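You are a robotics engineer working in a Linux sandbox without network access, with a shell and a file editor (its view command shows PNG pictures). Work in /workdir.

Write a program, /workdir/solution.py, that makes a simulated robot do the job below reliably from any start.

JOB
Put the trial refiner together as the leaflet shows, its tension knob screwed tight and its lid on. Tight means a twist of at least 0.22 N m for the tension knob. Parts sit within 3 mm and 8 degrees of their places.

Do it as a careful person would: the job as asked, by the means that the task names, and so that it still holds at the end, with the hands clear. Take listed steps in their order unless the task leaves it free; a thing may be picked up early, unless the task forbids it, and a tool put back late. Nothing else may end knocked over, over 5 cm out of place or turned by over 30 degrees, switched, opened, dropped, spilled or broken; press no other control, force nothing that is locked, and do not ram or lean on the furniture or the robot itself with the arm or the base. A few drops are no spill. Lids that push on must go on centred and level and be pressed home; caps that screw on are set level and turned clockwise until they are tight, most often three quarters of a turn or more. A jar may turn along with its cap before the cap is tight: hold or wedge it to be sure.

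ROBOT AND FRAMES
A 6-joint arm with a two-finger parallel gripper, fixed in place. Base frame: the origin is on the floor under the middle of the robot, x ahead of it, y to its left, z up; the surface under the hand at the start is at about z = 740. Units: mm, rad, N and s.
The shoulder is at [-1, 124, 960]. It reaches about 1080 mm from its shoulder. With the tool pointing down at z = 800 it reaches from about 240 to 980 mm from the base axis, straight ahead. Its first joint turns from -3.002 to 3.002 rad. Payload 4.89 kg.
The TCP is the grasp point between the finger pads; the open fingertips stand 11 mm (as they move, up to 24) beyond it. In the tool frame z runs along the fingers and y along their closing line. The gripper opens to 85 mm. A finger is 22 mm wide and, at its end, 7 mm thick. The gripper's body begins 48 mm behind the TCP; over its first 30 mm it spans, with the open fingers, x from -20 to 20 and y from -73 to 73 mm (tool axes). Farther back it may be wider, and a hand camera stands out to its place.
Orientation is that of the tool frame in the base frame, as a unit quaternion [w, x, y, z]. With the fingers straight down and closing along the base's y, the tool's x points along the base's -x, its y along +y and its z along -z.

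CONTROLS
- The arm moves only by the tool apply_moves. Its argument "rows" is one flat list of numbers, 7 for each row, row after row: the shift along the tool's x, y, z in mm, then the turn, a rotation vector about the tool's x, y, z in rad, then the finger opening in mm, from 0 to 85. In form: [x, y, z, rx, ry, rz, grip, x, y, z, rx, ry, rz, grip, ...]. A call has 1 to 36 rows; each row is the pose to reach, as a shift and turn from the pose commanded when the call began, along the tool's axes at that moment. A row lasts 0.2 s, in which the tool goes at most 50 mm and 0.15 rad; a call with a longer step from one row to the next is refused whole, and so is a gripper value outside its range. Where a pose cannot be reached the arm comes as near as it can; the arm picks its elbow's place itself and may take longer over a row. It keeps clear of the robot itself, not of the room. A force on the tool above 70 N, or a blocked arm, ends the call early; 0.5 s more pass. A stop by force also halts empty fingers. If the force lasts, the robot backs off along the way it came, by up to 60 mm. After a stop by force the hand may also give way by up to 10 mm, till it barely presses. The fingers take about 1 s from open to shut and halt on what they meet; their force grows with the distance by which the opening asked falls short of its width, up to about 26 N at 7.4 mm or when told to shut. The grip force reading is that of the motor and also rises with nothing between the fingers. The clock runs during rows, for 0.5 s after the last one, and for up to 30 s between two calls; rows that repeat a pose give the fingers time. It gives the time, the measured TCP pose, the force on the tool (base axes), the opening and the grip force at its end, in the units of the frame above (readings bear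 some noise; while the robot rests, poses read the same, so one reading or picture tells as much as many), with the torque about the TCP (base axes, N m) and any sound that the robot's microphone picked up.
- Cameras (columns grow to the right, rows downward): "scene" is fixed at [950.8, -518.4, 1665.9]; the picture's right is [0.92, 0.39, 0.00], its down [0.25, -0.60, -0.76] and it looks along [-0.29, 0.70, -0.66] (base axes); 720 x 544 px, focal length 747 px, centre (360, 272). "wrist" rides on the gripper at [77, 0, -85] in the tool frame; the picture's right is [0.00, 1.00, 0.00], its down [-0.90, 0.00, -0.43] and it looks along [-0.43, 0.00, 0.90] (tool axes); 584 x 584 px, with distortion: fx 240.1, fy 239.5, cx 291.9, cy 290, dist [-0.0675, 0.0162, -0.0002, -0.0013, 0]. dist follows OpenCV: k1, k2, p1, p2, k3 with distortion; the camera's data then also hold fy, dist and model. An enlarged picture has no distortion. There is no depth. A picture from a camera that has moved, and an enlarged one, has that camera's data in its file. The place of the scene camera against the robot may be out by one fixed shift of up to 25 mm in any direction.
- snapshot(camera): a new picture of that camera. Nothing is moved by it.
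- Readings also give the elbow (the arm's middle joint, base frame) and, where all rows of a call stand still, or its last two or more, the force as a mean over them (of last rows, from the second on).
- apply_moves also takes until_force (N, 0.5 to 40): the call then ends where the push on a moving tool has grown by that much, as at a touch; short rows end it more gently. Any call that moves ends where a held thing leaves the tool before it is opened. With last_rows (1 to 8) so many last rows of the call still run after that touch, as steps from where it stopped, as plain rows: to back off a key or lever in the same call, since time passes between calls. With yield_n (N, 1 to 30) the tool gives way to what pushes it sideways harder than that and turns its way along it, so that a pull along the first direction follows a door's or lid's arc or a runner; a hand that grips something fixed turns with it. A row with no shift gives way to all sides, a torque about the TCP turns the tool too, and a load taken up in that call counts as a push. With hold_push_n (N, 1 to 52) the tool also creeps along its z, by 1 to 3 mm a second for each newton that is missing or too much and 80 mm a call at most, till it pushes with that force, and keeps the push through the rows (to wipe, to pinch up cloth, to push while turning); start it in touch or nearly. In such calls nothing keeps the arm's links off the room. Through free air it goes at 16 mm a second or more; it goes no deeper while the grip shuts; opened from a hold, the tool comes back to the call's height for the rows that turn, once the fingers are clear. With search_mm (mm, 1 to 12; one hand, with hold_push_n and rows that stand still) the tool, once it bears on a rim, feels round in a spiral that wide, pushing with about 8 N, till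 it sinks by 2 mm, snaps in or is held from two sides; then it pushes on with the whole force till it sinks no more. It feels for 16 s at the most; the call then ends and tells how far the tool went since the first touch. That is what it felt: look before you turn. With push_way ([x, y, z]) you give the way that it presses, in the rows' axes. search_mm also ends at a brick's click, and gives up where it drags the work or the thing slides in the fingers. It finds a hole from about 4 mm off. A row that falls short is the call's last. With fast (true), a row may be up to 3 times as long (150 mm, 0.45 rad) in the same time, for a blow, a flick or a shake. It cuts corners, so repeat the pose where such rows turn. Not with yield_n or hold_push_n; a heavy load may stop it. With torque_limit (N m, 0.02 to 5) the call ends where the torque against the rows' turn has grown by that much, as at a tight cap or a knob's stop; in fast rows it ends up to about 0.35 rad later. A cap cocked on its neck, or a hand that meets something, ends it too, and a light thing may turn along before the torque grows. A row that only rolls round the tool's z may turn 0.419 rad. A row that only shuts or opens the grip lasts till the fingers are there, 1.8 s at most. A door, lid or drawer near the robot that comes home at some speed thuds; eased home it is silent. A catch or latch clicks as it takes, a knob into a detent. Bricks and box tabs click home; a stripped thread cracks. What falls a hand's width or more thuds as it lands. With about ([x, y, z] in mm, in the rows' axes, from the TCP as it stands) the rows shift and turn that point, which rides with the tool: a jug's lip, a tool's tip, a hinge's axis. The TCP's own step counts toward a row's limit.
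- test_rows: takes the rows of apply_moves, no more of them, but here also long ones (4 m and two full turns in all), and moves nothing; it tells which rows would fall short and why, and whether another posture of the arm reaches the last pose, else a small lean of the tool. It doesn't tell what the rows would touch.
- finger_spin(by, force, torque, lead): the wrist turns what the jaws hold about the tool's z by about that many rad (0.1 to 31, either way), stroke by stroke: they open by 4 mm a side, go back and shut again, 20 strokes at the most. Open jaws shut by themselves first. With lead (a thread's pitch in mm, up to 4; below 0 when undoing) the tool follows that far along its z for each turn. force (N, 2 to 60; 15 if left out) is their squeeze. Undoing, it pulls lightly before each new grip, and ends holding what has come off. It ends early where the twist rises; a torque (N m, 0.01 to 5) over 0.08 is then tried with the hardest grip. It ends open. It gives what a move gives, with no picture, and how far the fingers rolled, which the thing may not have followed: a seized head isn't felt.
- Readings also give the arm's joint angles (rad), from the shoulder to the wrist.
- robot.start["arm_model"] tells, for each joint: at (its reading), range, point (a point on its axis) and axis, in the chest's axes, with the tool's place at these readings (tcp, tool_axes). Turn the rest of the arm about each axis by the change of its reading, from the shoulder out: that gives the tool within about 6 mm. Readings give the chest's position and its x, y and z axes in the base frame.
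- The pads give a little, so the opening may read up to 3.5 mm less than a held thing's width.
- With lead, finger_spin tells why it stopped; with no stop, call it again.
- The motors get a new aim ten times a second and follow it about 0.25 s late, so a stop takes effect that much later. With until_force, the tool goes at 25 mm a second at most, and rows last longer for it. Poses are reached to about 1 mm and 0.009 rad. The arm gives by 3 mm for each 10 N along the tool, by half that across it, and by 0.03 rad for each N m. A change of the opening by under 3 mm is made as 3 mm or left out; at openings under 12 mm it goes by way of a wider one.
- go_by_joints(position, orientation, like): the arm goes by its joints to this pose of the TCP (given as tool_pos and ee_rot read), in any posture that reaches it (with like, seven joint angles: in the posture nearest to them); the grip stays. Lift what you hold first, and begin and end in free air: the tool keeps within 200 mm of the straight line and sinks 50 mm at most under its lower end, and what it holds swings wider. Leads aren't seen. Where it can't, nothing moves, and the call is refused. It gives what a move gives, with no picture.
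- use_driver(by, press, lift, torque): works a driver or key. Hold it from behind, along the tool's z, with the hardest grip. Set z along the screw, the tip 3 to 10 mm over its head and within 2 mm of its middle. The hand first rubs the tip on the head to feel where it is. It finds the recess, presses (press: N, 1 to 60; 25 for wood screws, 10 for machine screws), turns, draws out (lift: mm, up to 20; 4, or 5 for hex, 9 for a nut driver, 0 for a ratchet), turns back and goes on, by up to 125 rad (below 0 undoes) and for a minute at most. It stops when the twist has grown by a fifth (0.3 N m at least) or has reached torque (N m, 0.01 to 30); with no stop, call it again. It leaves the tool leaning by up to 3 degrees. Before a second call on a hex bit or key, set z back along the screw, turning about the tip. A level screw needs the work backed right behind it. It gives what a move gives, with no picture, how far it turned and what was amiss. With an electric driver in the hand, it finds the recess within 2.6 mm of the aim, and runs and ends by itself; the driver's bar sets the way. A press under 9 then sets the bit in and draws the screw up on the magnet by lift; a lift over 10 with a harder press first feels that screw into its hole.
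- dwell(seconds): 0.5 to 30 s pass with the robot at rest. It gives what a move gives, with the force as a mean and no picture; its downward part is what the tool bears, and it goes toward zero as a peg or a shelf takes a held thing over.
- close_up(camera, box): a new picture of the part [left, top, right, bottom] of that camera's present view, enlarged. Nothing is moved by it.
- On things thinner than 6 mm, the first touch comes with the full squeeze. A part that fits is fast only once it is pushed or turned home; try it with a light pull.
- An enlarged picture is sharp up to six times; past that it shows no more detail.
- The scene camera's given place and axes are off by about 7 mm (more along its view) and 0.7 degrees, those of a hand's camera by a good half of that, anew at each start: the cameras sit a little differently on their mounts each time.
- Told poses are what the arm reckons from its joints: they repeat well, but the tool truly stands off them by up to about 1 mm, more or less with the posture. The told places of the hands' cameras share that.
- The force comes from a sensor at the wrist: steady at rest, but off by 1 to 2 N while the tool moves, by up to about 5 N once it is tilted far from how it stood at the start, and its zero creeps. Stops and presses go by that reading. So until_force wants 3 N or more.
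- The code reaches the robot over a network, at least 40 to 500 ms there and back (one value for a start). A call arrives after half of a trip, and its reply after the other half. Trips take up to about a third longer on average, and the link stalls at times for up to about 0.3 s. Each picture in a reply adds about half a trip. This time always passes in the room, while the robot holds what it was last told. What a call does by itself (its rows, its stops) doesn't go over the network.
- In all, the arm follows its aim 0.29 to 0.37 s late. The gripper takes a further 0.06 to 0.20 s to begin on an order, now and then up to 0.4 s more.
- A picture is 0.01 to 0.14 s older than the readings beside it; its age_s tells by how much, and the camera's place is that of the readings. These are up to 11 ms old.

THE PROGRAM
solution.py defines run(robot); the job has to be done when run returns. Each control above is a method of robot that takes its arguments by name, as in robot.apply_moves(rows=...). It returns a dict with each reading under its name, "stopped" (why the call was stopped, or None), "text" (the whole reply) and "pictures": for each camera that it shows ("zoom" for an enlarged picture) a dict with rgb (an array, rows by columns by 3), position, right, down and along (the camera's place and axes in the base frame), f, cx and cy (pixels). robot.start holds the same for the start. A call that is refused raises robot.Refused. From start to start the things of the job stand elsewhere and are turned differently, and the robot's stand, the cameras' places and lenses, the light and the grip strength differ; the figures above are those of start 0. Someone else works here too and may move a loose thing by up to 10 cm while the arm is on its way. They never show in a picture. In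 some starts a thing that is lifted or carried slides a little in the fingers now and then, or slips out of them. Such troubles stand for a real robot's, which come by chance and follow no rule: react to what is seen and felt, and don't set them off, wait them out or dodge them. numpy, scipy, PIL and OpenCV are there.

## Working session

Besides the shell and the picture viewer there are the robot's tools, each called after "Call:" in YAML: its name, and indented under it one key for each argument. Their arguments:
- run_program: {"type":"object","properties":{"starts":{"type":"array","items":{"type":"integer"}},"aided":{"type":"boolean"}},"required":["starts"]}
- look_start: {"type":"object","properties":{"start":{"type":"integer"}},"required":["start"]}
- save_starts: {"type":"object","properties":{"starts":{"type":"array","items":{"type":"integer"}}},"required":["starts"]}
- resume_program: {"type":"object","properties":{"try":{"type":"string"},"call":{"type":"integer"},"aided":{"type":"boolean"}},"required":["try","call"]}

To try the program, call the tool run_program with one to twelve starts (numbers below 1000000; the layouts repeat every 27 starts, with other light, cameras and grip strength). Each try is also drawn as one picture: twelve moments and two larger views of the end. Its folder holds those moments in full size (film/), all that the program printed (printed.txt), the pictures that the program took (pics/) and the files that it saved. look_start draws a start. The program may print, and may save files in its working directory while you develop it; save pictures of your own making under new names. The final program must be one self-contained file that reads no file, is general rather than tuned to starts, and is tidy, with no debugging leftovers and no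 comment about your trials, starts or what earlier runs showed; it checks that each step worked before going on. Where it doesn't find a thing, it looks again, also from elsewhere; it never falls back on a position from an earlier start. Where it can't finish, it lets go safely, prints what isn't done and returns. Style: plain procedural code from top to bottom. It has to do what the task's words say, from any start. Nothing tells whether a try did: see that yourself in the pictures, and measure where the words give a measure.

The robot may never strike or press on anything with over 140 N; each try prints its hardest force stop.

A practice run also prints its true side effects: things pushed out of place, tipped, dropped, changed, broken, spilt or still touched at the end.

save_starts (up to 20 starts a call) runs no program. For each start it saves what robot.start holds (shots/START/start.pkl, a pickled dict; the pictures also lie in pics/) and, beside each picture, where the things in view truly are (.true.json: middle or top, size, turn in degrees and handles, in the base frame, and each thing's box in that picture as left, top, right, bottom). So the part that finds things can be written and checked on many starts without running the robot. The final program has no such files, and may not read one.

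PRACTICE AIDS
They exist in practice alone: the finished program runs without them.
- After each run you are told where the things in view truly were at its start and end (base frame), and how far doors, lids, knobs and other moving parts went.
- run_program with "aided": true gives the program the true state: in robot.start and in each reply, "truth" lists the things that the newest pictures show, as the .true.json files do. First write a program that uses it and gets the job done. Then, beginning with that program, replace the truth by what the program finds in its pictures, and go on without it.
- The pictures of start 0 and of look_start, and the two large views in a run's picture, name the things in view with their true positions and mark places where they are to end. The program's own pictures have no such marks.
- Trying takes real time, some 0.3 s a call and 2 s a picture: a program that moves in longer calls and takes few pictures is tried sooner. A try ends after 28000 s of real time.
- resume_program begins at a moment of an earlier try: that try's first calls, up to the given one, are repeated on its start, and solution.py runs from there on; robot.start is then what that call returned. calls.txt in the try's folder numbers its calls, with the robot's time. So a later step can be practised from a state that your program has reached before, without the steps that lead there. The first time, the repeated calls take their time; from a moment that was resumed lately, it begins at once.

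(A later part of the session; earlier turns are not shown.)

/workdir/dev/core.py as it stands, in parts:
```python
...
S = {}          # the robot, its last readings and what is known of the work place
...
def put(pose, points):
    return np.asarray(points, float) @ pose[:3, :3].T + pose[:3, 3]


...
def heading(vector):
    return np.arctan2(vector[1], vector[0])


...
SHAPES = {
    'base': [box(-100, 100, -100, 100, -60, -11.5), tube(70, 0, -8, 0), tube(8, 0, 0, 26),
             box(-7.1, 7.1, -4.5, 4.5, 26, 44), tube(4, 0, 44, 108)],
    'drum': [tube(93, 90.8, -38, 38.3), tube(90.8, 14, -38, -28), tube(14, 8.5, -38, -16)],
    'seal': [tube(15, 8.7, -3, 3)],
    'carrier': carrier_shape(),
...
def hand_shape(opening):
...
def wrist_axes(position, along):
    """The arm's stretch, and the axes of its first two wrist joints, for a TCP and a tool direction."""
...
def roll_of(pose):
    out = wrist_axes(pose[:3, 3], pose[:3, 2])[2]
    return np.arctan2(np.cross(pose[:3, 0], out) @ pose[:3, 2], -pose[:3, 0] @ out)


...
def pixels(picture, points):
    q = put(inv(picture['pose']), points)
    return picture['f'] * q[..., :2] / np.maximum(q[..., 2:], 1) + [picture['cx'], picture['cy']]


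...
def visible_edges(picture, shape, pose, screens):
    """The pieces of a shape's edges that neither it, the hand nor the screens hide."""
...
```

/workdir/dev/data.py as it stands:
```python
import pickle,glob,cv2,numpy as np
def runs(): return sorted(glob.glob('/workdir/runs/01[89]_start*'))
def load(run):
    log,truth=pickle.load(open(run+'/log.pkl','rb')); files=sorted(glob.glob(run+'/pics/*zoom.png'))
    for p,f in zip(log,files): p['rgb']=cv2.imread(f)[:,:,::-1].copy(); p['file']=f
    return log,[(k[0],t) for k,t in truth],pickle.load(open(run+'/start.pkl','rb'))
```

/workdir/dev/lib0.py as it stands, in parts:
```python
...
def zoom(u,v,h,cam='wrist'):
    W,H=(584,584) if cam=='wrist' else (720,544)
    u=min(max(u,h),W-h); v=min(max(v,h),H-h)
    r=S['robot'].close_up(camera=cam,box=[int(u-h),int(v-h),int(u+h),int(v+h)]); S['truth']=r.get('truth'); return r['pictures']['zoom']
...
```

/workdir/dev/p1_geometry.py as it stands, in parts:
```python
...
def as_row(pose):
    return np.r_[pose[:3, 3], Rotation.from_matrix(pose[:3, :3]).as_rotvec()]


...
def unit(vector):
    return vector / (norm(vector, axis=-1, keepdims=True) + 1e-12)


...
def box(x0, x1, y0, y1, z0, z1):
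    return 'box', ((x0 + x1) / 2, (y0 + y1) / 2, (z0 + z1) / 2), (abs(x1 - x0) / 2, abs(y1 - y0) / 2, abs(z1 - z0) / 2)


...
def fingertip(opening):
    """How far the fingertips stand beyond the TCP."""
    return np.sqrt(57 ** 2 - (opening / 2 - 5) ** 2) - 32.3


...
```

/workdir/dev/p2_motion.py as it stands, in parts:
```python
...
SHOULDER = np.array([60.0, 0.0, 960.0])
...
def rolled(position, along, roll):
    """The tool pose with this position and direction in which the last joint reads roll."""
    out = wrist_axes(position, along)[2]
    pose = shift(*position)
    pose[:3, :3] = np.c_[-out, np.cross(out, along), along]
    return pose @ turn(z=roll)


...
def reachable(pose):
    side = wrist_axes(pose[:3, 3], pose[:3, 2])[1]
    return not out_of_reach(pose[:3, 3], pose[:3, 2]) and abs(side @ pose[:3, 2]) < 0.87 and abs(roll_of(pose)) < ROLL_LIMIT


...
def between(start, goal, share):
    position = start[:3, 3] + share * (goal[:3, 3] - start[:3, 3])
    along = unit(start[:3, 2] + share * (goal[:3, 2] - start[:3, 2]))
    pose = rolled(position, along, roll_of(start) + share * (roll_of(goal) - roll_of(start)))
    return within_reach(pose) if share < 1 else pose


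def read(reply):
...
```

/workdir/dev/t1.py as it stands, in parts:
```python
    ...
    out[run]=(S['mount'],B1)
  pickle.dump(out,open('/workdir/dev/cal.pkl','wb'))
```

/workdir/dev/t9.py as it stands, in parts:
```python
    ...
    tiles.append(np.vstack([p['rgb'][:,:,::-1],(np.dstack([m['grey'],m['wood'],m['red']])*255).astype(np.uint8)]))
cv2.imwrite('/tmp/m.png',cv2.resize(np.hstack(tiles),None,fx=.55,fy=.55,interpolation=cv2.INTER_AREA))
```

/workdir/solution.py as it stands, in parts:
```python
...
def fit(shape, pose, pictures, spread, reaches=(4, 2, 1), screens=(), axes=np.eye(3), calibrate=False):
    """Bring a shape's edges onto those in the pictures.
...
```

```bash
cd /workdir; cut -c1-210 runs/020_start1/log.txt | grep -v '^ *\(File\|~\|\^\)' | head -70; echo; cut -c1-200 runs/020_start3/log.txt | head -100
```

```text
  18   28 base err [  1.1   0.3 -19.7] dyaw -1 tilt 0/0 mount [ 0.1  3.7 14.2] [-0.1  0.1  0.1]
  37   63 survey leaflet(625,-671) board(261,-671) lid(648,-341) drum(518,-173) carrier(172,-457) wiper(87,-634) wiper(57,-556) seal(607,38) collar(93,-791) roller(271,-825) roller(396,-686) block(61,-708) knob
  42   86 drum measured 0.48 err [ 0.5  0.5 -0.2] dyaw -0 tilt 0/0 moved 1
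  42   86   plan seats=1 cost 0.0 lean 0
  46   95 TROUBLE <run_path>.Trouble: the drum is not where it was measured
  53  108 drum measured 0.59 err [ 1.  -0.4  0.6] dyaw 0 tilt 0/0 moved 82
  53  108   plan seats=1 cost 0.0 lean 0
  61  125   picked 2.9 2.9
  64  131   in hand 0.78 shift [-1.1  1.2  0.4] [-1.  -0.6 -0. ] err [0.1 0.4 1.4] dyaw -0 tilt 1/1
  67  141    stop apply_moves stopped in row 12: the force on the tool changed by as much as was asked; the commanded pose now lies on the r [497.6, -366.7, 876.8] [-1.1, -0.5, -5.8] 2.9
  67  144   lowered to 2.5 [-1.1 -0.5 -5.8]
  74  159   seen 0.71 [0.6 0.4 1.6] [-0.  0. -0.] | seat err [ 0.1 -0.7 -0.7] dyaw 0 tilt 0/0
  79  170 seal measured 0.92 err [ 0.6 -0.3  1. ] dyaw 0 tilt 0/0 moved 1
  79  170   plan seats=1 cost 0.0 lean 0
  85  184   picked 28.9 28.9
  88  191   in hand 0.89 shift [-0.1  0.5 -0.2] [-0.  -0.2 -0. ] err [0.8 0.  2.1] dyaw -0 tilt 0/0
  90  200   lowered to 16.6 [-0.1 -0.5  0.4]
  97  214   seen 0.98 [1.1 0.4 3.3] [1.1 0.5 0. ] | seat err [ 0.1 -0.7 -2.7] dyaw 0 tilt 0/2
 102  223 carrier measured 0.76 err [0.3 0.1 0.2] dyaw -0 tilt 0/0 moved 1
 102  223   plan seats=1 cost 0.6 lean 0
 108  237   picked 24.1 24.1
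 111  243   in hand 0.77 shift [-1.2  0.4 -0.8] [-0.   0.2  0.1] err [0.1 0.2 0.8] dyaw 0 tilt 0/0
 113  245    stop apply_moves stopped in row 36: the force on the tool changed by as much as was asked; the commanded pose now lies on the r [418.0, -413.3, 875.3] [0.1, -0.6, 0.6] 24.1
 113  253   lowered to 3.7 [ 0.1 -0.6  0.6]
 118  261    stop apply_moves stopped in row 16: the force on the tool changed by as much as was asked; the commanded pose now lies on the r [419.5, -414.0, 881.8] [0.6, -0.3, -0.1] 12.7
 119  268   pushed 70.9 [-1.   1.5 16.1]
 125  279   seen 0.88 [ 0.4 -0.3  1.1] [-0.1  0.1 -0.1] | seat err [ 0.1  0.3 -0.7] dyaw 0 tilt 0/0
 130  291 roller measured 0.61 err [ 0.5 -0.7 -0.6] dyaw -0 tilt 90/0 moved 2
 130  291   plan seats=1 cost 2.5 lean 0
 136  307   picked 60.1 60.1
 140  314   in hand 0.81 shift [-1.   0.3 -1.2] [-0.   0.4 -0.1] err [ 1.  -0.2  0.8] dyaw 0 tilt 90/1
 142  322   lowered to 11.8 [ 0.1 -0.3 -2.4]
 149  334   seen 0.79 [0.3 0.6 2.4] [ 0.3 -0.4 -0. ] | seat err [ 0.2 -0.9 -0.7] dyaw 0 tilt 90/3
 154  346 roller measured 0.68 err [ 0.8 -0.3  0.4] dyaw -0 tilt 90/0 moved 1
 154  346   plan seats=1 cost 3.0 lean 0
 161  365   picked 60.1 60.1
 164  372   in hand 0.88 shift [-0.4  0.3 -0.5] [0.  0.6 0.1] err [ 1.2 -0.3  1.2] dyaw -1 tilt 89/0
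 166  380   lowered to 9.8 [ 0.1 -0.1 -2. ]
 173  392   seen 0.81 [1.  1.4 2.7] [ 0.1  0.3 -0. ] | seat err [-1.  -1.4 -0.7] dyaw 0 tilt 90/4
 178  404 wiper measured 0.58 err [ 0.8 -1.   1. ] dyaw -0 tilt 80/81 moved 1
 178  404   plan seats=1 cost 3.2 lean 44
 185  422   picked 37.2 37.2
 189  429   in hand 0.74 shift [-0.2 -0.2 -0.1] [ 0.3  0.3 -0.3] err [-0.   0.3  1.9] dyaw 1 tilt 0/2
 191  433   lowered to 27.9 [ 0.2 -1.3 -0.9]
 198  446   seen 0.78 [ 0.9 -0.3 -0.1] [0.5 0.5 0.2] | seat err [ 0.3 -0.7 -0.7] dyaw 0 tilt 0/0
 203  457 wiper measured 0.72 err [ 0.7 -0.4 -0.5] dyaw -1 tilt 81/81 moved 0
 203  457   plan seats=1 cost 2.9 lean 45
 205  461    text out of reach, approached as far as the arm can: row 10 (row 10: the arm would meet the robot's body; short by 2.0 mm and 0.105 rad)
 206  464 Traceback (most recent call last):
    try: _run(Spy(robot))
    if fit_part(kind):
    pick(job, *found)
    r = f(*a, **k); after(r, *a, **k); return r
    travel(job['take'] @ shift(z=-40))
    go(pose, pace=30 if S['held'] else 45)
    stopped = move(goal, **options)
    stopped = send(poses[:batch], **options)
    reply = read(S['robot'].apply_moves(rows=[float(v) for row in rows for v in row], **options))
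    r = getattr(self.r, name)(**k)
Refused: row 1 steps farther than a row can; nothing moved

 206  464 end; real 636 s, cpu 49 s

  18   27 base err [ -0.3  -0.1 -19.6] dyaw -0 tilt 0/0 mount [ 1.2  2.  -8. ] [ 0.4 -0.3  0. ]
  36   60 survey leaflet(772,-619) board(401,-600) lid(921,-277) drum(558,-171) carrier(283,-400) wiper(477,-423) wiper(150,-671) seal(729,-110) collar(239,-640) roller(476,-745) roller(512,-544) bloc
  41   82 drum measured 0.65 err [-0.3  0.5  0.5] dyaw -0 tilt 0/0 moved 0
  41   82   plan seats=1 cost 0.0 lean 0
  48   97   picked 3.0 3.0
  51  103   in hand 0.83 shift [ 0.9 -0.1  1.3] [ 1.3 -0.1  0. ] err [0.3 0.4 1.9] dyaw -0 tilt 1/1
  54  112    stop apply_moves stopped in row 12: the force on the tool changed by as much as was asked; the commanded pose now lies on the r [606.9, -437.4, 878.0] [-0.1, 0.6, -5.1] 3.0
  54  116   lowered to 2.5 [-0.1  0.6 -5.1]
  61  130   seen 0.74 [-0.6  0.1  1.5] [-0.1  0.  -0. ] | seat err [ 0.7  0.9 -0.6] dyaw 0 tilt 0/0
  66  141 seal measured 0.92 err [0.3 0.6 0.8] dyaw 0 tilt 0/0 moved 2
  66  141   plan seats=1 cost 0.0 lean 0
  72  155   picked 29.3 29.3
  75  160   in hand 0.86 shift [-0.3  1.2 -0.3] [-0.  -0.4 -0. ] err [-0.1  1.3  1.6] dyaw 0 tilt 1/0
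  77  169   lowered to 16.0 [-0.7  0.6  1. ]
  84  183   seen 0.98 [0.4 0.6 3.5] [-0.2 -4.  -0.1] | seat err [-0.3 -0.1 -1.6] dyaw 0 tilt 0/5
  89  194 carrier measured 0.83 err [-0.1  0.1  0.4] dyaw -1 tilt 0/0 moved 5
  89  194   plan seats=1 cost 1.4 lean 0
  95  207   picked 23.9 23.9
  99  217   in hand 0.82 shift [ 0.3  1.1 -0.7] [ 0.1 -0.1  0.2] err [0.  1.2 1.2] dyaw -1 tilt 1/0
 101  219    stop apply_moves stopped in row 36: the force on the tool changed by as much as was asked; the commanded pose now lies on the r [672.4, -373.0, 875.4] [-0.4, 0.7, 0.0] 23.9
 101  227   lowered to 3.4 [-0.4  0.7  0. ]
 106  235    stop apply_moves stopped in row 16: the force on the tool changed by as much as was asked; the commanded pose now lies on the r [671.6, -372.0, 881.4] [-0.6, 0.7, 1.2] 12.9
 107  242   pushed 70.9 [-2.8  2.8 15.8]
 113  253   seen 0.90 [0.9 0.1 0.8] [-0.2  0.2  0.1] | seat err [-1.3  0.9 -0.6] dyaw -0 tilt 0/0
 118  264 roller measured 0.63 err [-0.6 -0.3  0.7] dyaw -2 tilt 92/0 moved 5
 118  264   plan seats=1 cost 3.2 lean 2
 124  279   picked 60.0 60.0
 129  289   in hand 0.79 shift [-0.5  1.  -0.1] [-0.   2.8 -0.1] err [0.8 1.3 0.6] dyaw -0 tilt 93/2
 131  297   lowered to 10.3 [-0.2  0.3 -2. ]
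 138  309   seen 0.79 [0.3 2.4 1.3] [-0.8  0.5  0. ] | seat err [-0.3 -1.5 -0.6] dyaw -2 tilt 90/7
 143  321 roller measured 0.67 err [-1.   0.2  0.2] dyaw -1 tilt 90/0 moved 1
 143  321   plan seats=1 cost 3.5 lean 0
 150  341   picked 60.0 60.0
 154  349   in hand 0.90 shift [-0.7  1.  -0.1] [0.  0.8 0.3] err [-0.6 -0.   0.6] dyaw -1 tilt 89/1
 156  357   lowered to 10.3 [-0.7 -0.1 -2.7]
 164  373   seen 0.55 [-0.8 -0.5  1.2] [-1.5 -0.6 -0. ] | seat err [-1.3  3.3 -0.6] dyaw -1 tilt 90/6
 169  383 wiper measured 0.67 err [-0.7  0.8  0.6] dyaw -1 tilt 84/81 moved 0
 169  383   plan seats=1 cost 3.9 lean 48
 176  400   picked 37.2 37.2
 181  410   in hand 0.66 shift [-4.1  0.3  3. ] [0.2 0.3 0.6] err [3.2 3.1 0. ] dyaw 2 tilt 1/3
 183  412    stop apply_moves stopped in row 7: the force on the tool changed by as much as was asked; the commanded pose now lies on the ro [615.8, -343.9, 907.1] [-1.9, 0.3, 2.4] 37.2
 183  414   lowered to 29.5 [-1.9  0.3  2.4]
 190  428   seen 0.76 [-0.9 -0.4  1. ] [-0.  -2.1  2. ] | seat err [ 2.1  2.1 -0.6] dyaw -3 tilt 0/0
 195  439 wiper measured 0.73 err [-0.6  0.4 -0.5] dyaw -1 tilt 81/81 moved 1
 195  439   plan seats=1 cost 3.5 lean 45
 202  458   picked 37.2 37.2
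 203  458    text out of reach, approached as far as the arm can: row 4 (row 4: the arm would meet the robot's body; short by 14.0 mm and 0.0 rad)
 206  467   in hand 0.93 shift [-0.3  0.1 -0. ] [-0.2 -0.1  0.3] err [1.3 0.2 0.4] dyaw -0 tilt 1/2
 208  469    stop apply_moves stopped in row 8: the force on the tool changed by as much as was asked; the commanded pose now lies on the ro [725.4, -403.8, 908.8] [1.9, 1.7, -0.8] 37.2
 208  472   lowered to 30.1 [ 1.9  1.7 -0.8]
 215  484   seen 0.79 [1.6 0.7 0.6] [-0.1  0.2  0.6] | seat err [-1.7 -0.4 -0.6] dyaw -1 tilt 0/0
 220  496 block measured 0.74 err [-0.9  0.8  0.4] dyaw 0 tilt 0/0 moved 2
 220  496   plan seats=1 cost 0.6 lean 0
 226  510   picked 23.9 23.9
 229  517   in hand 0.94 shift [-0.8  1.2  0.2] [ 0.1 -0.1  0.1] err [-0.   1.5  1.2] dyaw -0 tilt 1/0
 231  519    stop apply_moves stopped in row 30: the force on the tool changed by as much as was asked; the commanded pose now lies on the r [672.4, -373.1, 884.7] [-0.3, 0.3, 0.8] 23.9
 231  526   lowered to 1.5 [-0.3  0.3  0.8]
 238  538   seen 0.89 [ 0.6 -0.2  1.5] [-0.6 -0.1 -0.4] | seat err [-0.3  0.9 -0.6] dyaw -0 tilt 0/0
 243  549 spring measured 0.60 err [-0.6  0.6 -0.1] dyaw 0 tilt 0/0 moved 1
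 243  549   plan seats=1 cost 0.9 lean 0
 246  557 TROUBLE <run_path>.Trouble: the spring is not where it was measured
 254  571 spring measured 0.74 err [-0.7 -0.8 -0.4] dyaw 0 tilt 0/0 moved 88
 254  571   plan seats=1 cost 0.9 lean 0
 260  585   picked 17.9 17.9
 263  590   in hand 0.94 shift [-1.   1.  -0.1] [ 0.1 -0.7  0. ] err [ 0.7 -0.  -0.4] dyaw 0 tilt 1/0
 265  592    stop apply_moves stopped in row 12: the force on the tool changed by as much as was asked; the commanded pose now lies on the r [670.8, -372.5, 939.9] [-0.5, 0.1, 0.3] 17.9
 268  598   in hand 0.95 shift [-0.3  0.1  0.1] [ 0.  -0.9  0. ] err [ 1.2 -0.3 -1. ] dyaw 0 tilt 1/1
 270  599    stop apply_moves stopped in row 12: the force on the tool changed by as much as was asked; the commanded pose now lies on the r [670.8, -372.8, 940.1] [-0.3, 0.3, 0.4] 17.9
 273  605   in hand 0.97 shift [-0.2  0.   0.1] [-0.  -0.7 -0. ] err [ 1.2 -0.4 -0.7] dyaw 0 tilt 1/0
 275  607    stop apply_moves stopped in row 12: the force on the tool changed by as much as was asked; the commanded pose now lies on the r [671.4, -372.8, 940.0] [-0.9, 0.2, 1.3] 17.9
 278  613   in hand 0.96 shift [-0.1  0.   0. ] [ 0.1 -0.6  0. ] err [ 0.7 -0.4 -0.9] dyaw -0 tilt 1/1
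 280  614    stop apply_moves stopped in row 6: the force on the tool changed by as much as was asked; the commanded pose now lies on the ro [669.2, -373.0, 954.0] [-0.3, -0.4, 0.1] 17.9
 283  619   in hand 0.97 shift [-0.1 -0.   0. ] [ 0.  -0.3  0. ] err [ 1.5  0.1 -1. ] dyaw -0 tilt 1/1
 285  621    stop apply_moves stopped in row 6: the force on the tool changed by as much as was asked; the commanded pose now lies on the ro [671.0, -372.3, 954.0] [-0.2, 0.5, 0.2] 17.9
 288  625   in hand 0.96 shift [-0.  0. -0.] [ 0.  -0.2  0. ] err [ 1.5 -0.3 -0.9] dyaw 0 tilt 1/2
 290  627    stop apply_moves stopped in row 6: the force on the tool changed by as much as was asked; the commanded pose now lies on the ro [670.4, -373.5, 953.9] [-0.2, -0.1, 0.7] 17.9
 291  630 TROUBLE <run_path>.Trouble: the spring does not go down into its place
 294  635   in hand 0.97 shift [0.2 0.  0.1] [ 0.  -0.5  0. ] err [ 1.2  1.2 -1.4] dyaw -0 tilt 1/2
 296  637    stop apply_moves stopped in row 7: the force on the tool changed by as much as was asked; the commanded pose now lies on the ro [647.2, -133.5, 776.0] [0.0, 0.1, 0.4] 17.9
 296  639   lowered to -0.3 [0.  0.1 0.4]
 304  653 spring measured 0.62 err [ 0.4  1.  -0.8] dyaw -0 tilt 0/0 moved 0
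 304  653   plan seats=1 cost 0.9 lean 0
 310  667   picked 16.3 16.3
 313  672   in hand 0.85 shift [-3.8  0.4  2.7] [-0.7  3.5  0. ] err [ 2.9 -2.8 -3.6] dyaw 0 tilt 4/0
 315  674    stop apply_moves stopped in row 7: the force on the tool changed by as much as was asked; the commanded pose now lies on the ro [667.5, -369.0, 953.6] [0.0, 0.0, 0.9] 16.3
 318  679   in hand 0.95 shift [-0.1  0.4  0.1] [-0.1  0.   0. ] err [ 2.6 -2.9 -3.8] dyaw -0 tilt 0/4
 320  680    stop apply_moves stopped in row 7: the force on the tool changed by as much as was asked; the commanded pose now lies on the ro [667.1, -368.7, 953.6] [0.3, 0.1, 0.9] 16.3
 323  685   in hand 0.92 shift [0.1 0.2 0.1] [ 0.1 -0.1 -0. ] err [ 3.1 -2.3 -3.9] dyaw -0 tilt 1/4
 325  687    stop apply_moves stopped in row 8: the force on the tool changed by as much as was asked; the commanded pose now lies on the ro [668.8, -369.0, 953.4] [0.2, 0.0, 1.0] 16.3
 328  692   in hand 0.91 shift [-0.1  0.1  0.2] [ 0.2 -0.2 -0. ] err [ 3.4 -2.6 -3.6] dyaw -0 tilt 1/4
 330  694    stop apply_moves stopped in row 8: the force on the tool changed by as much as was asked; the commanded pose now lies on the ro [666.3, -368.9, 953.8] [-0.6, 0.0, 0.8] 16.3
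 333  698   in hand 0.96 shift [0.  0.1 0.2] [ 0.2 -0.3 -0. ] err [ 3.3 -1.9 -4.1] dyaw 0 tilt 1/3
 335  700    stop apply_moves stopped in row 8: the force on the tool changed by as much as was asked; the commanded pose now lies on the ro [666.9, -368.0, 953.6] [0.0, -0.5, 0.8] 16.3
 338  705   in hand 0.95 shift [-0.  -0.   0.1] [ 0.1 -0.3 -0. ] err [ 3.2 -1.8 -4. ] dyaw -0 tilt 1/3
 340  707    stop apply_moves stopped in row 8: the force on the tool changed by as much as was asked; the commanded pose now lies on the ro [667.7, -370.1, 953.2] [-0.3, 0.1, 0.4] 16.3
 341  710 TROUBLE <run_path>.Trouble: the spring does not go down into its place
 344  715   in hand 0.93 shift [-0. -0.  0.] [ 0.1 -0.1 -0. ] err [ 3.9  0.4 -4.1] dyaw -0 tilt 1/3
 346  719   lowered to -2.0 [-0.5  0.2  0.2]
 354  732 spring measured 0.57 err [ 0.1  0.9 -0.8] dyaw 0 tilt 0/0 moved 3
 354  732   plan seats=1 cost 0.9 lean 0
```

```bash
cd /workdir; cut -c1-170 runs/020_start3/log.txt | sed -n '101,122p'; sed -n '200,204p' runs/020_start3/calls.txt | cut -c1-300;  sed -n '204,207p' runs/020_start1/calls.txt | cut -c1-300
cat > dev/rp.py <<'E'
import sys; sys.path.insert(0,'/workdir/dev')
from core import *
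import pickle,glob,time
np.set_printoptions(precision=2,suppress=True,linewidth=190)
def load(run):
    run=glob.glob('/workdir/runs/'+run)[0]; P=pickle.load(open(run+'/pics.pkl','rb')); files=sorted(glob.glob(run+'/pics/*zoom.png'))
    for p,f in zip(P,files): p['file']=f
    return P
def use(p):
    S.update(pickle.loads(p['state'])); p=dict(p); p['rgb']=cv2.imread(p['file'])[:,:,::-1].copy(); p['tone']=np.sqrt(p['rgb'].astype(np.float32)+10); return p
def truth(p,kind,near):
    c=[t for t in p['truth'] if t['name'].split()[-1]==kind]
    return min(c,key=lambda t:norm(t['centre']-near)) if c else None
def draw(p,items,size=380,txt='',zoom=None):
    im=p['rgb'][:,:,::-1].copy(); c,h=np.array([292,292.]),292
    if zoom is not None: c=pixels(p,zoom[0]); h=zoom[1]*p['f']/put(inv(p['pose']),zoom[0])[2]
    k=size/2/h; im=cv2.warpAffine(im,np.array([[k,0,size/2-k*c[0]],[0,k,size/2-k*c[1]]]),(size,size))
    for (shape,T),col in zip(items,[(0,255,0),(0,0,255),(255,0,255),(255,255,0)]*5):
        pts,_=visible_edges(dict(p,hand=[]),shape,T,())
        for u in (pixels(p,put(T,pts))-c)*k+size/2: cv2.circle(im,(int(u[0]*8),int(u[1]*8)),6,col,-1,cv2.LINE_AA,3)
    cv2.putText(im,txt,(3,12),0,0.45,(0,255,255)); return im
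def sheet(tiles,cols=4):
    tiles=tiles+[tiles[0]*0]*(-len(tiles)%cols); cv2.imwrite('/tmp/m.png',np.vstack([np.hstack(tiles[i:i+cols]) for i in range(0,len(tiles),cols)]))
E
cat > /tmp/a.py <<'E'
import sys; sys.path.insert(0,'/workdir/dev')
from rp import *
P=load('020_start3'); T=[]
for p in P:
    if p['n'] in (51,99,129,181,229,263,313):
        p=use(p); k=S['held']['kind']; T.append(draw(p,[(SHAPES[k],S['tool']@S['held']['held']),(hand_shape(S['width'])[5:],S['tool'])],txt=k))
    if 195<p['n']<207: print(p['n'],p['label'],p['tool'][:3,3],p['tool'][:3,2],roll_of(p['tool']))
p=use([p for p in P if p['label']=='pick'][-1]); K=[q for k,q in S['loose'] if k=='knob'][0]; T.append(draw(p,[(SHAPES['knob'],K)])); print(truth(p,'knob',K[:3,3]),np.degrees(heading(K[:,0])))
sheet(T)
E
python3 /tmp/a.py
```

```text
 360  747   picked 17.5 17.5
 363  752   in hand 0.92 shift [-0.8  0.8 -0.1] [-0.1 -0.6 -0. ] err [ 0.8  0.1 -1.2] dyaw 0 tilt 1/0
 365  754    stop apply_moves stopped in row 6: the force on the tool changed by as much as was asked; the commanded pose now lies on the ro [670.2, -372.7, 953.5] [-0.6,
 368  758   in hand 0.93 shift [-0.4  0.3  0.1] [ 0.1 -0.7  0. ] err [ 1.1 -0.4 -0.8] dyaw -0 tilt 1/0
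 370  760    stop apply_moves stopped in row 7: the force on the tool changed by as much as was asked; the commanded pose now lies on the ro [670.5, -372.5, 953.6] [-0.4,
 373  765   in hand 0.91 shift [-0.1  0.   0.1] [ 0.1 -0.4  0. ] err [ 1.1 -0.1 -0.8] dyaw -0 tilt 1/1
 375  766    stop apply_moves stopped in row 24: the force on the tool changed by as much as was asked; the commanded pose now lies on the r [671.8, -372.3, 905.4] [-0.4,
 375  772   lowered to -0.9 [-0.4 -0.4  0.7]
 382  786   seen 0.88 [-0.4  1.4  2.1] [ 0.1 -0.5 -0. ] | seat err [ 0.7 -0.1 -0.6] dyaw 0 tilt 0/0
 387  797 collar measured 0.93 err [-0.5  0.2  0.5] dyaw -0 tilt 0/0 moved 1
 387  797   plan seats=1 cost 0.0 lean 0
 394  812   picked 23.9 23.9
 397  819   in hand 0.94 shift [-0.2  1.  -0.3] [ 0.1 -0.3  0. ] err [0.7 0.5 1.3] dyaw 0 tilt 1/0
 399  820    stop apply_moves stopped in row 6: the force on the tool changed by as much as was asked; the commanded pose now lies on the ro [670.8, -372.7, 944.3] [-0.4,
 402  825   in hand 0.92 shift [ 0.1  0.2 -0.2] [ 0.  -0.1  0. ] err [-0.2  0.9  1.5] dyaw -0 tilt 1/0
 404  827    stop apply_moves stopped in row 11: the force on the tool changed by as much as was asked; the commanded pose now lies on the r [671.3, -373.1, 931.1] [0.8, 
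 407  832   in hand 0.91 shift [ 0.1  0.  -0.2] [-0.  -0.1 -0. ] err [0.2 0.8 1.2] dyaw -0 tilt 1/1
 409  834    stop apply_moves stopped in row 14: the force on the tool changed by as much as was asked; the commanded pose now lies on the r [672.2, -373.4, 923.1] [-0.5,
 409  838   lowered to 2.5 [-0.5  0.1  0.9]
 416  850   seen 0.93 [ 0.  -0.3  2. ] [ 0.  -0.5 -0. ] | seat err [-0.3  0.9 -0.6] dyaw 0 tilt 0/0
 421  861 knob measured 0.86 err [-0.5  0.9 -0.3] dyaw -1 tilt 0/0 moved 0
 421  861   plan seats=1 cost 0.1 lean 0
200 454.5 s apply_moves
201 456.5 s apply_moves
202 458.4 s apply_moves
203 460.8 s apply_moves
204 465.9 s apply_moves
204 460.7 s apply_moves
205 463.6 s apply_moves
199 pick [ 108.77 -635.08  794.72] [ 0.53 -0.47 -0.71] -1.1383872785061377
206 regauge [ 725.37 -404.13  932.77] [-0.42 -0.41 -0.81] -1.2601569490153162
{'name': 'tension knob', 'centre': [811.0, 54.0, 755.0], 'size': [37.0, 32.0, 30.0], 'yaw': -64.0, 'tilt': 0, 'foot_top_z': [740.0, 770.0]} 25.35754057022923
```

View /tmp/m.png

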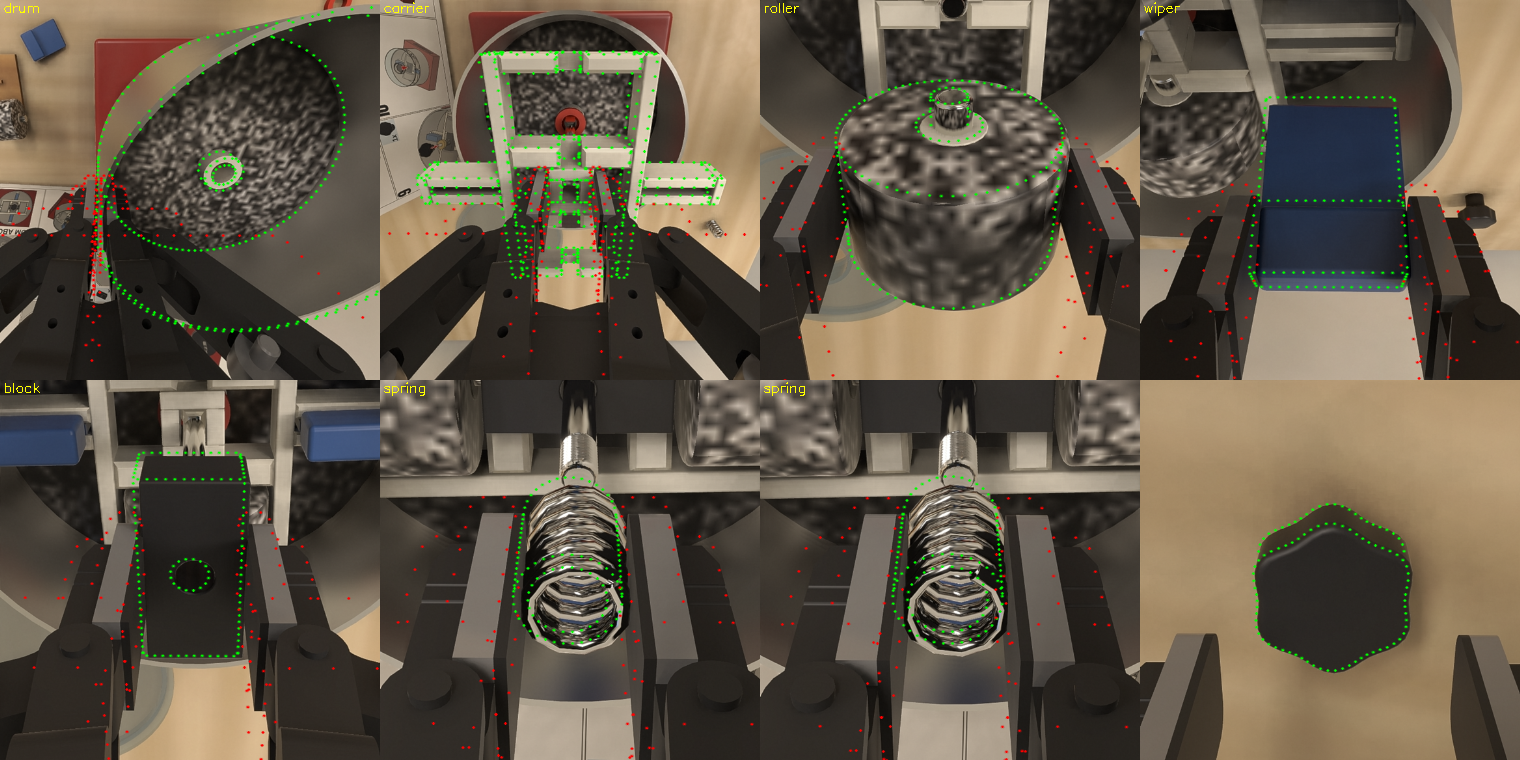

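```bash
cd /workdir; cat > dev/e15.py <<'E'
import pickle,re
def run(robot):
    S['robot']=robot; read(robot.start); S['aim']=T0=S['tool']; res=[]; rng=np.random.default_rng(0)
    def probe(T):
        rows=[float(v) for k in range(1,9) for v in [*as_row(inv(T0)@between(T0,T,k/8)),85]]
        try: t=robot.test_rows(rows=rows)['text']
        except robot.Refused as e: t='refused '+str(e)
        res.append((T,t)); return t
    a=unit(np.array([.53,-.47,-.71]))
    for z in (800,900,930,960,1000):
        for roll in (-1.14,0,1.14):
            print(z,roll,probe(rolled(np.array([137,-660,z]),a,roll))[:200].replace('\n',' '))
    for i in range(500):
        r,az=rng.uniform(480,900),rng.uniform(-1.7,0.3); P=SHOULDER+[r*np.cos(az),r*np.sin(az),0]; P[2]=rng.uniform(760,1100)
        l,w=rng.uniform(0,1),az+rng.normal(0,1.3)
        T=rolled(P,np.array([np.sin(l)*np.cos(w),np.sin(l)*np.sin(w),-np.cos(l)]),rng.uniform(-2.8,2.8))
        if reachable(T): probe(T)
    pickle.dump(res,open('reach.pkl','wb'))
E
cat dev/p1_geometry.py dev/p2_motion.py dev/e15.py > solution.py
cat > /tmp/a.py <<'E'
import sys; sys.path.insert(0,'/workdir/dev')
from rp import *
def pads(w):
    tip=fingertip(w); return [box(-11,11,s*w/2,s*(w/2+7),tip-37.5,tip) for s in (-1,1)]
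T=[]
for run in ('020_start1','020_start3'):
  for p in load(run):
    if p['label'] in('pick',) and p['n']<400:
        p=use(p); p['hand']=[]; sh=pads(p['width'])
        F,s=fit(sh,p['tool'],[p],[3,3,3,1e-4,1e-4,1e-4],(3,2,1,1),axes=p['tool'][:3,:3])
        print(run,p['n'],p['width'],'%.2f'%s,(inv(p['tool'])@F)[:3,3])
        if len(T)<8 and run[-1]=='3': T.append(draw(p,[(sh,F)],zoom=(put(p['tool'],[0,0,8]),p['width']/2+15)))
sheet(T)
E
python3 /tmp/a.py
```

```text
020_start1 46 23.7 0.85 [-0.48  0.39 -1.96]
020_start1 58 23.7 0.80 [-0.35  0.46 -2.  ]
020_start1 82 40.0 0.82 [-0.37  0.52 -2.06]
020_start1 105 33.5 0.77 [-0.12  0.45 -2.31]
020_start1 133 69.9 0.97 [ 0.07  0.45 -2.07]
020_start1 158 70.5 1.00 [-0.24  0.46 -1.6 ]
020_start1 182 47.2 0.70 [ 3.03  0.48 -2.23]
020_start3 45 23.9 0.78 [-0.06  1.16 -1.75]
020_start3 69 39.9 0.81 [ 0.13  1.29 -1.89]
020_start3 92 33.8 0.77 [ 0.11  1.2  -1.9 ]
020_start3 121 69.9 0.85 [ 0.37  1.2  -1.86]
020_start3 147 70.3 0.74 [ 0.3   1.17 -1.84]
020_start3 173 47.1 0.88 [-0.17  1.26 -2.6 ]
020_start3 199 46.7 0.92 [ 0.11  1.27 -2.11]
020_start3 223 33.4 0.89 [ 0.3   1.27 -2.34]
020_start3 246 27.7 0.99 [-1.29  1.26 -2.74]
020_start3 257 27.7 1.00 [-1.37  1.28 -2.56]
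020_start3 307 27.0 1.00 [-1.65  1.28 -2.15]
020_start3 357 27.0 0.99 [-1.48  1.29 -2.42]
020_start3 391 36.5 0.80 [ 0.35  1.29 -2.14]
```

Call:
run_program:
  starts: [3]
  aided: true

```text
start 3: the program ran to its end; ended at 73 s after 483 calls; force stops 0; side effects: none; picture: runs/021_start3/film.png
truly, at the start (base frame, mm): trial refiner base middle [672.0, -372.0, 829.0], turned -135.0 degrees; refiner drum middle [558.0, -172.0, 778.0], turned -144.0 degrees; spindle seal middle [732.0, -110.0, 743.0], turned -92.0 degrees; stone carrier middle [289.0, -402.0, 749.0], turned -149.0 degrees; granite roller middle [514.0, -539.0, 778.0], turned 51.0 degrees; drum wiper middle [152.0, -673.0, 746.0], turned 139.0 degrees; granite roller middle [477.0, -747.0, 770.0], turned 180.0 degrees; drum wiper middle [479.0, -424.0, 746.0], turned -110.0 degrees; pressure block middle [191.0, -548.0, 747.0], turned -84.0 degrees; tension spring middle [656.0, -45.0, 753.0], turned 92.0 degrees; spring collar middle [241.0, -642.0, 744.0], turned -58.0 degrees; drum lid middle [923.0, -276.0, 754.0], turned 59.0 degrees; tension knob middle [811.0, 51.0, 755.0], turned -65.0 degrees; draining board middle [403.0, -601.0, 752.0], turned -135.0 degrees; leaflet middle [774.0, -619.0, 873.0], turned -139.0 degrees
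truly, at the end (base frame, mm): trial refiner base middle [672.0, -372.0, 829.0], turned -135.0 degrees; refiner drum middle [558.0, -172.0, 778.0], turned -144.0 degrees; spindle seal middle [732.0, -110.0, 743.0], turned -92.0 degrees; stone carrier middle [289.0, -402.0, 749.0], turned -149.0 degrees; granite roller middle [514.0, -539.0, 778.0], turned 51.0 degrees; drum wiper middle [152.0, -673.0, 746.0], turned 139.0 degrees; granite roller middle [477.0, -747.0, 770.0], turned 180.0 degrees; drum wiper middle [479.0, -424.0, 746.0], turned -110.0 degrees; pressure block middle [191.0, -548.0, 747.0], turned -84.0 degrees; tension spring middle [656.0, -45.0, 753.0], turned 92.0 degrees; spring collar middle [241.0, -642.0, 744.0], turned -58.0 degrees; drum lid middle [923.0, -276.0, 754.0], turned 59.0 degrees; tension knob middle [811.0, 51.0, 755.0], turned -65.0 degrees; draining board middle [403.0, -601.0, 752.0], turned -135.0 degrees; leaflet middle [774.0, -619.0, 873.0], turned -139.0 degrees
800 -1.14 every row is in reach
800 0 every row is in reach
800 1.14 every row is in reach
900 -1.14 every row is in reach
900 0 every row is in reach
900 1.14 every row is in reach
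930 -1.14 would fall short: row 8 (row 8: the arm would meet the robot's body; short by 11.0 mm and 0.017 rad; no clear posture reaches the last pose from here; it does with the tool turned by [-0.157, 0.105, -
930 0 would fall short: row 8 (row 8: the arm would meet the robot's body; short by 11.0 mm and 0.035 rad; no clear posture reaches the last pose from here; it does with the tool turned by [0.087, 0.227, -0
930 1.14 would fall short: row 8 (row 8: the arm would meet the robot's body; short by 11.0 mm and 0.07 rad; no clear posture reaches the last pose from here; it does with the tool turned by [0.227, 0.087, 0.1
960 -1.14 would fall short: row 8 (row 8: the arm would meet the robot's body; short by 7.0 mm and 0.017 rad; no clear posture reaches the last pose from here; it does with the tool turned by [-0.157, 0.105, -0
960 0 would fall short: row 8 (row 8: the arm would meet the robot's body; short by 7.0 mm and 0.035 rad; no clear posture reaches the last pose from here; it does with the tool turned by [0.087, 0.227, -0.
960 1.14 would fall short: row 8 (row 8: the arm would meet the robot's body; short by 8.0 mm and 0.052 rad; no clear posture reaches the last pose from here; it does with the tool turned by [0.227, 0.087, 0.1
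1000 -1.14 every row is in reach
1000 0 every row is in reach
1000 1.14 every row is in reach
```

View /tmp/m.png

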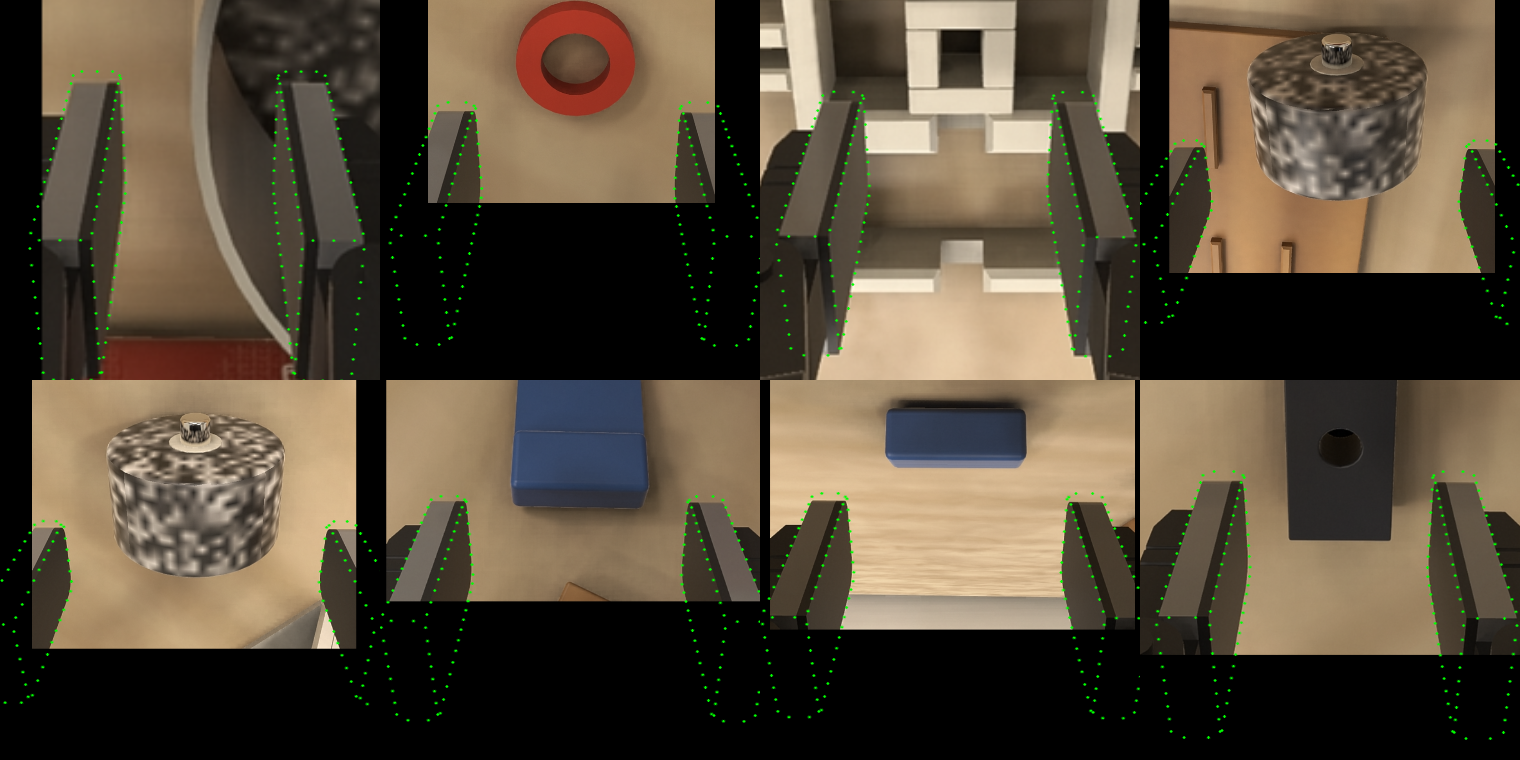

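```bash
cd /workdir
cat > /tmp/a.py <<'E'
import sys; sys.path.insert(0,'/workdir/dev')
from rp import *
res=pickle.load(open('/workdir/runs/021_start3/reach.pkl','rb'))
for f in glob.glob('/workdir/runs/01[89]*/reach.pkl'): res+=[r for r in pickle.load(open(f,'rb'))]
def feat(T):
    st,side,out=wrist_axes(T[:3,3],T[:3,2]); W=T[:3,3]-242*T[:3,2]-SHOULDER; F=W-134*side-100*out
    fw=np.array([side[1],-side[0],0]); r,z=F@fw,F[2]; d=np.hypot(r,z)
    a=np.arctan2(z,r)+np.arccos(np.clip((425**2+d*d-392**2)/(2*425*d),-1,1)); E=425*np.array([np.cos(a),np.sin(a)])
    fa=np.arctan2(z-E[1],r-E[0]); oa=np.arctan2(out[2],out@fw)
    return np.array([norm(W[:2]),W[2],r,z,d,np.degrees(a),np.degrees(oa-fa),side@T[:3,2],np.degrees(heading(fw)),roll_of(T)])
good=[];bad=[]
for T,t in res:
    if t.startswith('refused'): continue
    last='row 8' if 'row 8' in t else 'row 6'
    (bad if ('row 8:' in t or 'row 6:' in t and 'row 7' not in t and len(res)) and 'body' in t else good if 'every' in t else []).append(feat(T))
good,bad=np.array(good),np.array(bad); print(len(good),len(bad)); print('Wr Wz Fr Fz d upper q4 side az roll')
np.set_printoptions(precision=1)
print(bad[bad[:,0]>350][np.argsort(bad[bad[:,0]>350][:,0])][:45]); print(np.percentile(good,[0,2,50,98,100],axis=0))
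E
python3 /tmp/a.py
```

```text
823 12
Wr Wz Fr Fz d upper q4 side az roll
[[ 410.6  124.1  290.6  101.9  307.9   81.6   67.1    0.6 -116.5    0.8]
 [ 462.5   67.8  344.    51.2  347.8   68.4   70.9    0.1 -109.5    0.9]
 [ 549.   141.3  438.7  106.1  451.4   66.6   67.     0.7 -109.4   -1.1]
 [ 549.   141.3  438.7  106.1  451.4   66.6   67.     0.7 -109.4    0. ]
 [ 549.   171.3  438.7  136.1  459.4   69.7   62.6    0.7 -109.4    0. ]
 [ 549.   171.3  438.7  136.1  459.4   69.7   62.6    0.7 -109.4    1.1]
 [ 549.   141.3  438.7  106.1  451.4   66.6   67.     0.7 -109.4    1.1]
 [ 549.   171.3  438.7  136.1  459.4   69.7   62.6    0.7 -109.4   -1.1]
 [ 580.3  294.2  465.4  282.3  544.3   76.9   26.5    0.5 -118.6    0.6]
 [ 591.7  182.   477.   170.7  506.6   68.5   41.5    0.4 -110.     0.5]
 [ 669.6  126.5  572.8  181.9  601.    58.2   -6.4    0.6 -122.4   -0.5]]
[[ 279.   -56.   147.  -113.1  173.5   17.3  -57.4   -0.8 -113.7   -2.8]
 [ 377.5  -18.3  254.1  -59.7  294.2   30.4  -34.9   -0.7 -106.8   -2.7]
 [ 591.2  169.4  482.5  171.9  526.1   64.7   25.    -0.   -35.3   -0.1]
 [ 840.8  353.4  731.5  362.3  772.3  101.5  107.7    0.7   59.2    2.6]
 [ 905.6  373.8  796.4  375.3  806.2  118.3  140.     0.8   74.9    2.8]]
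```

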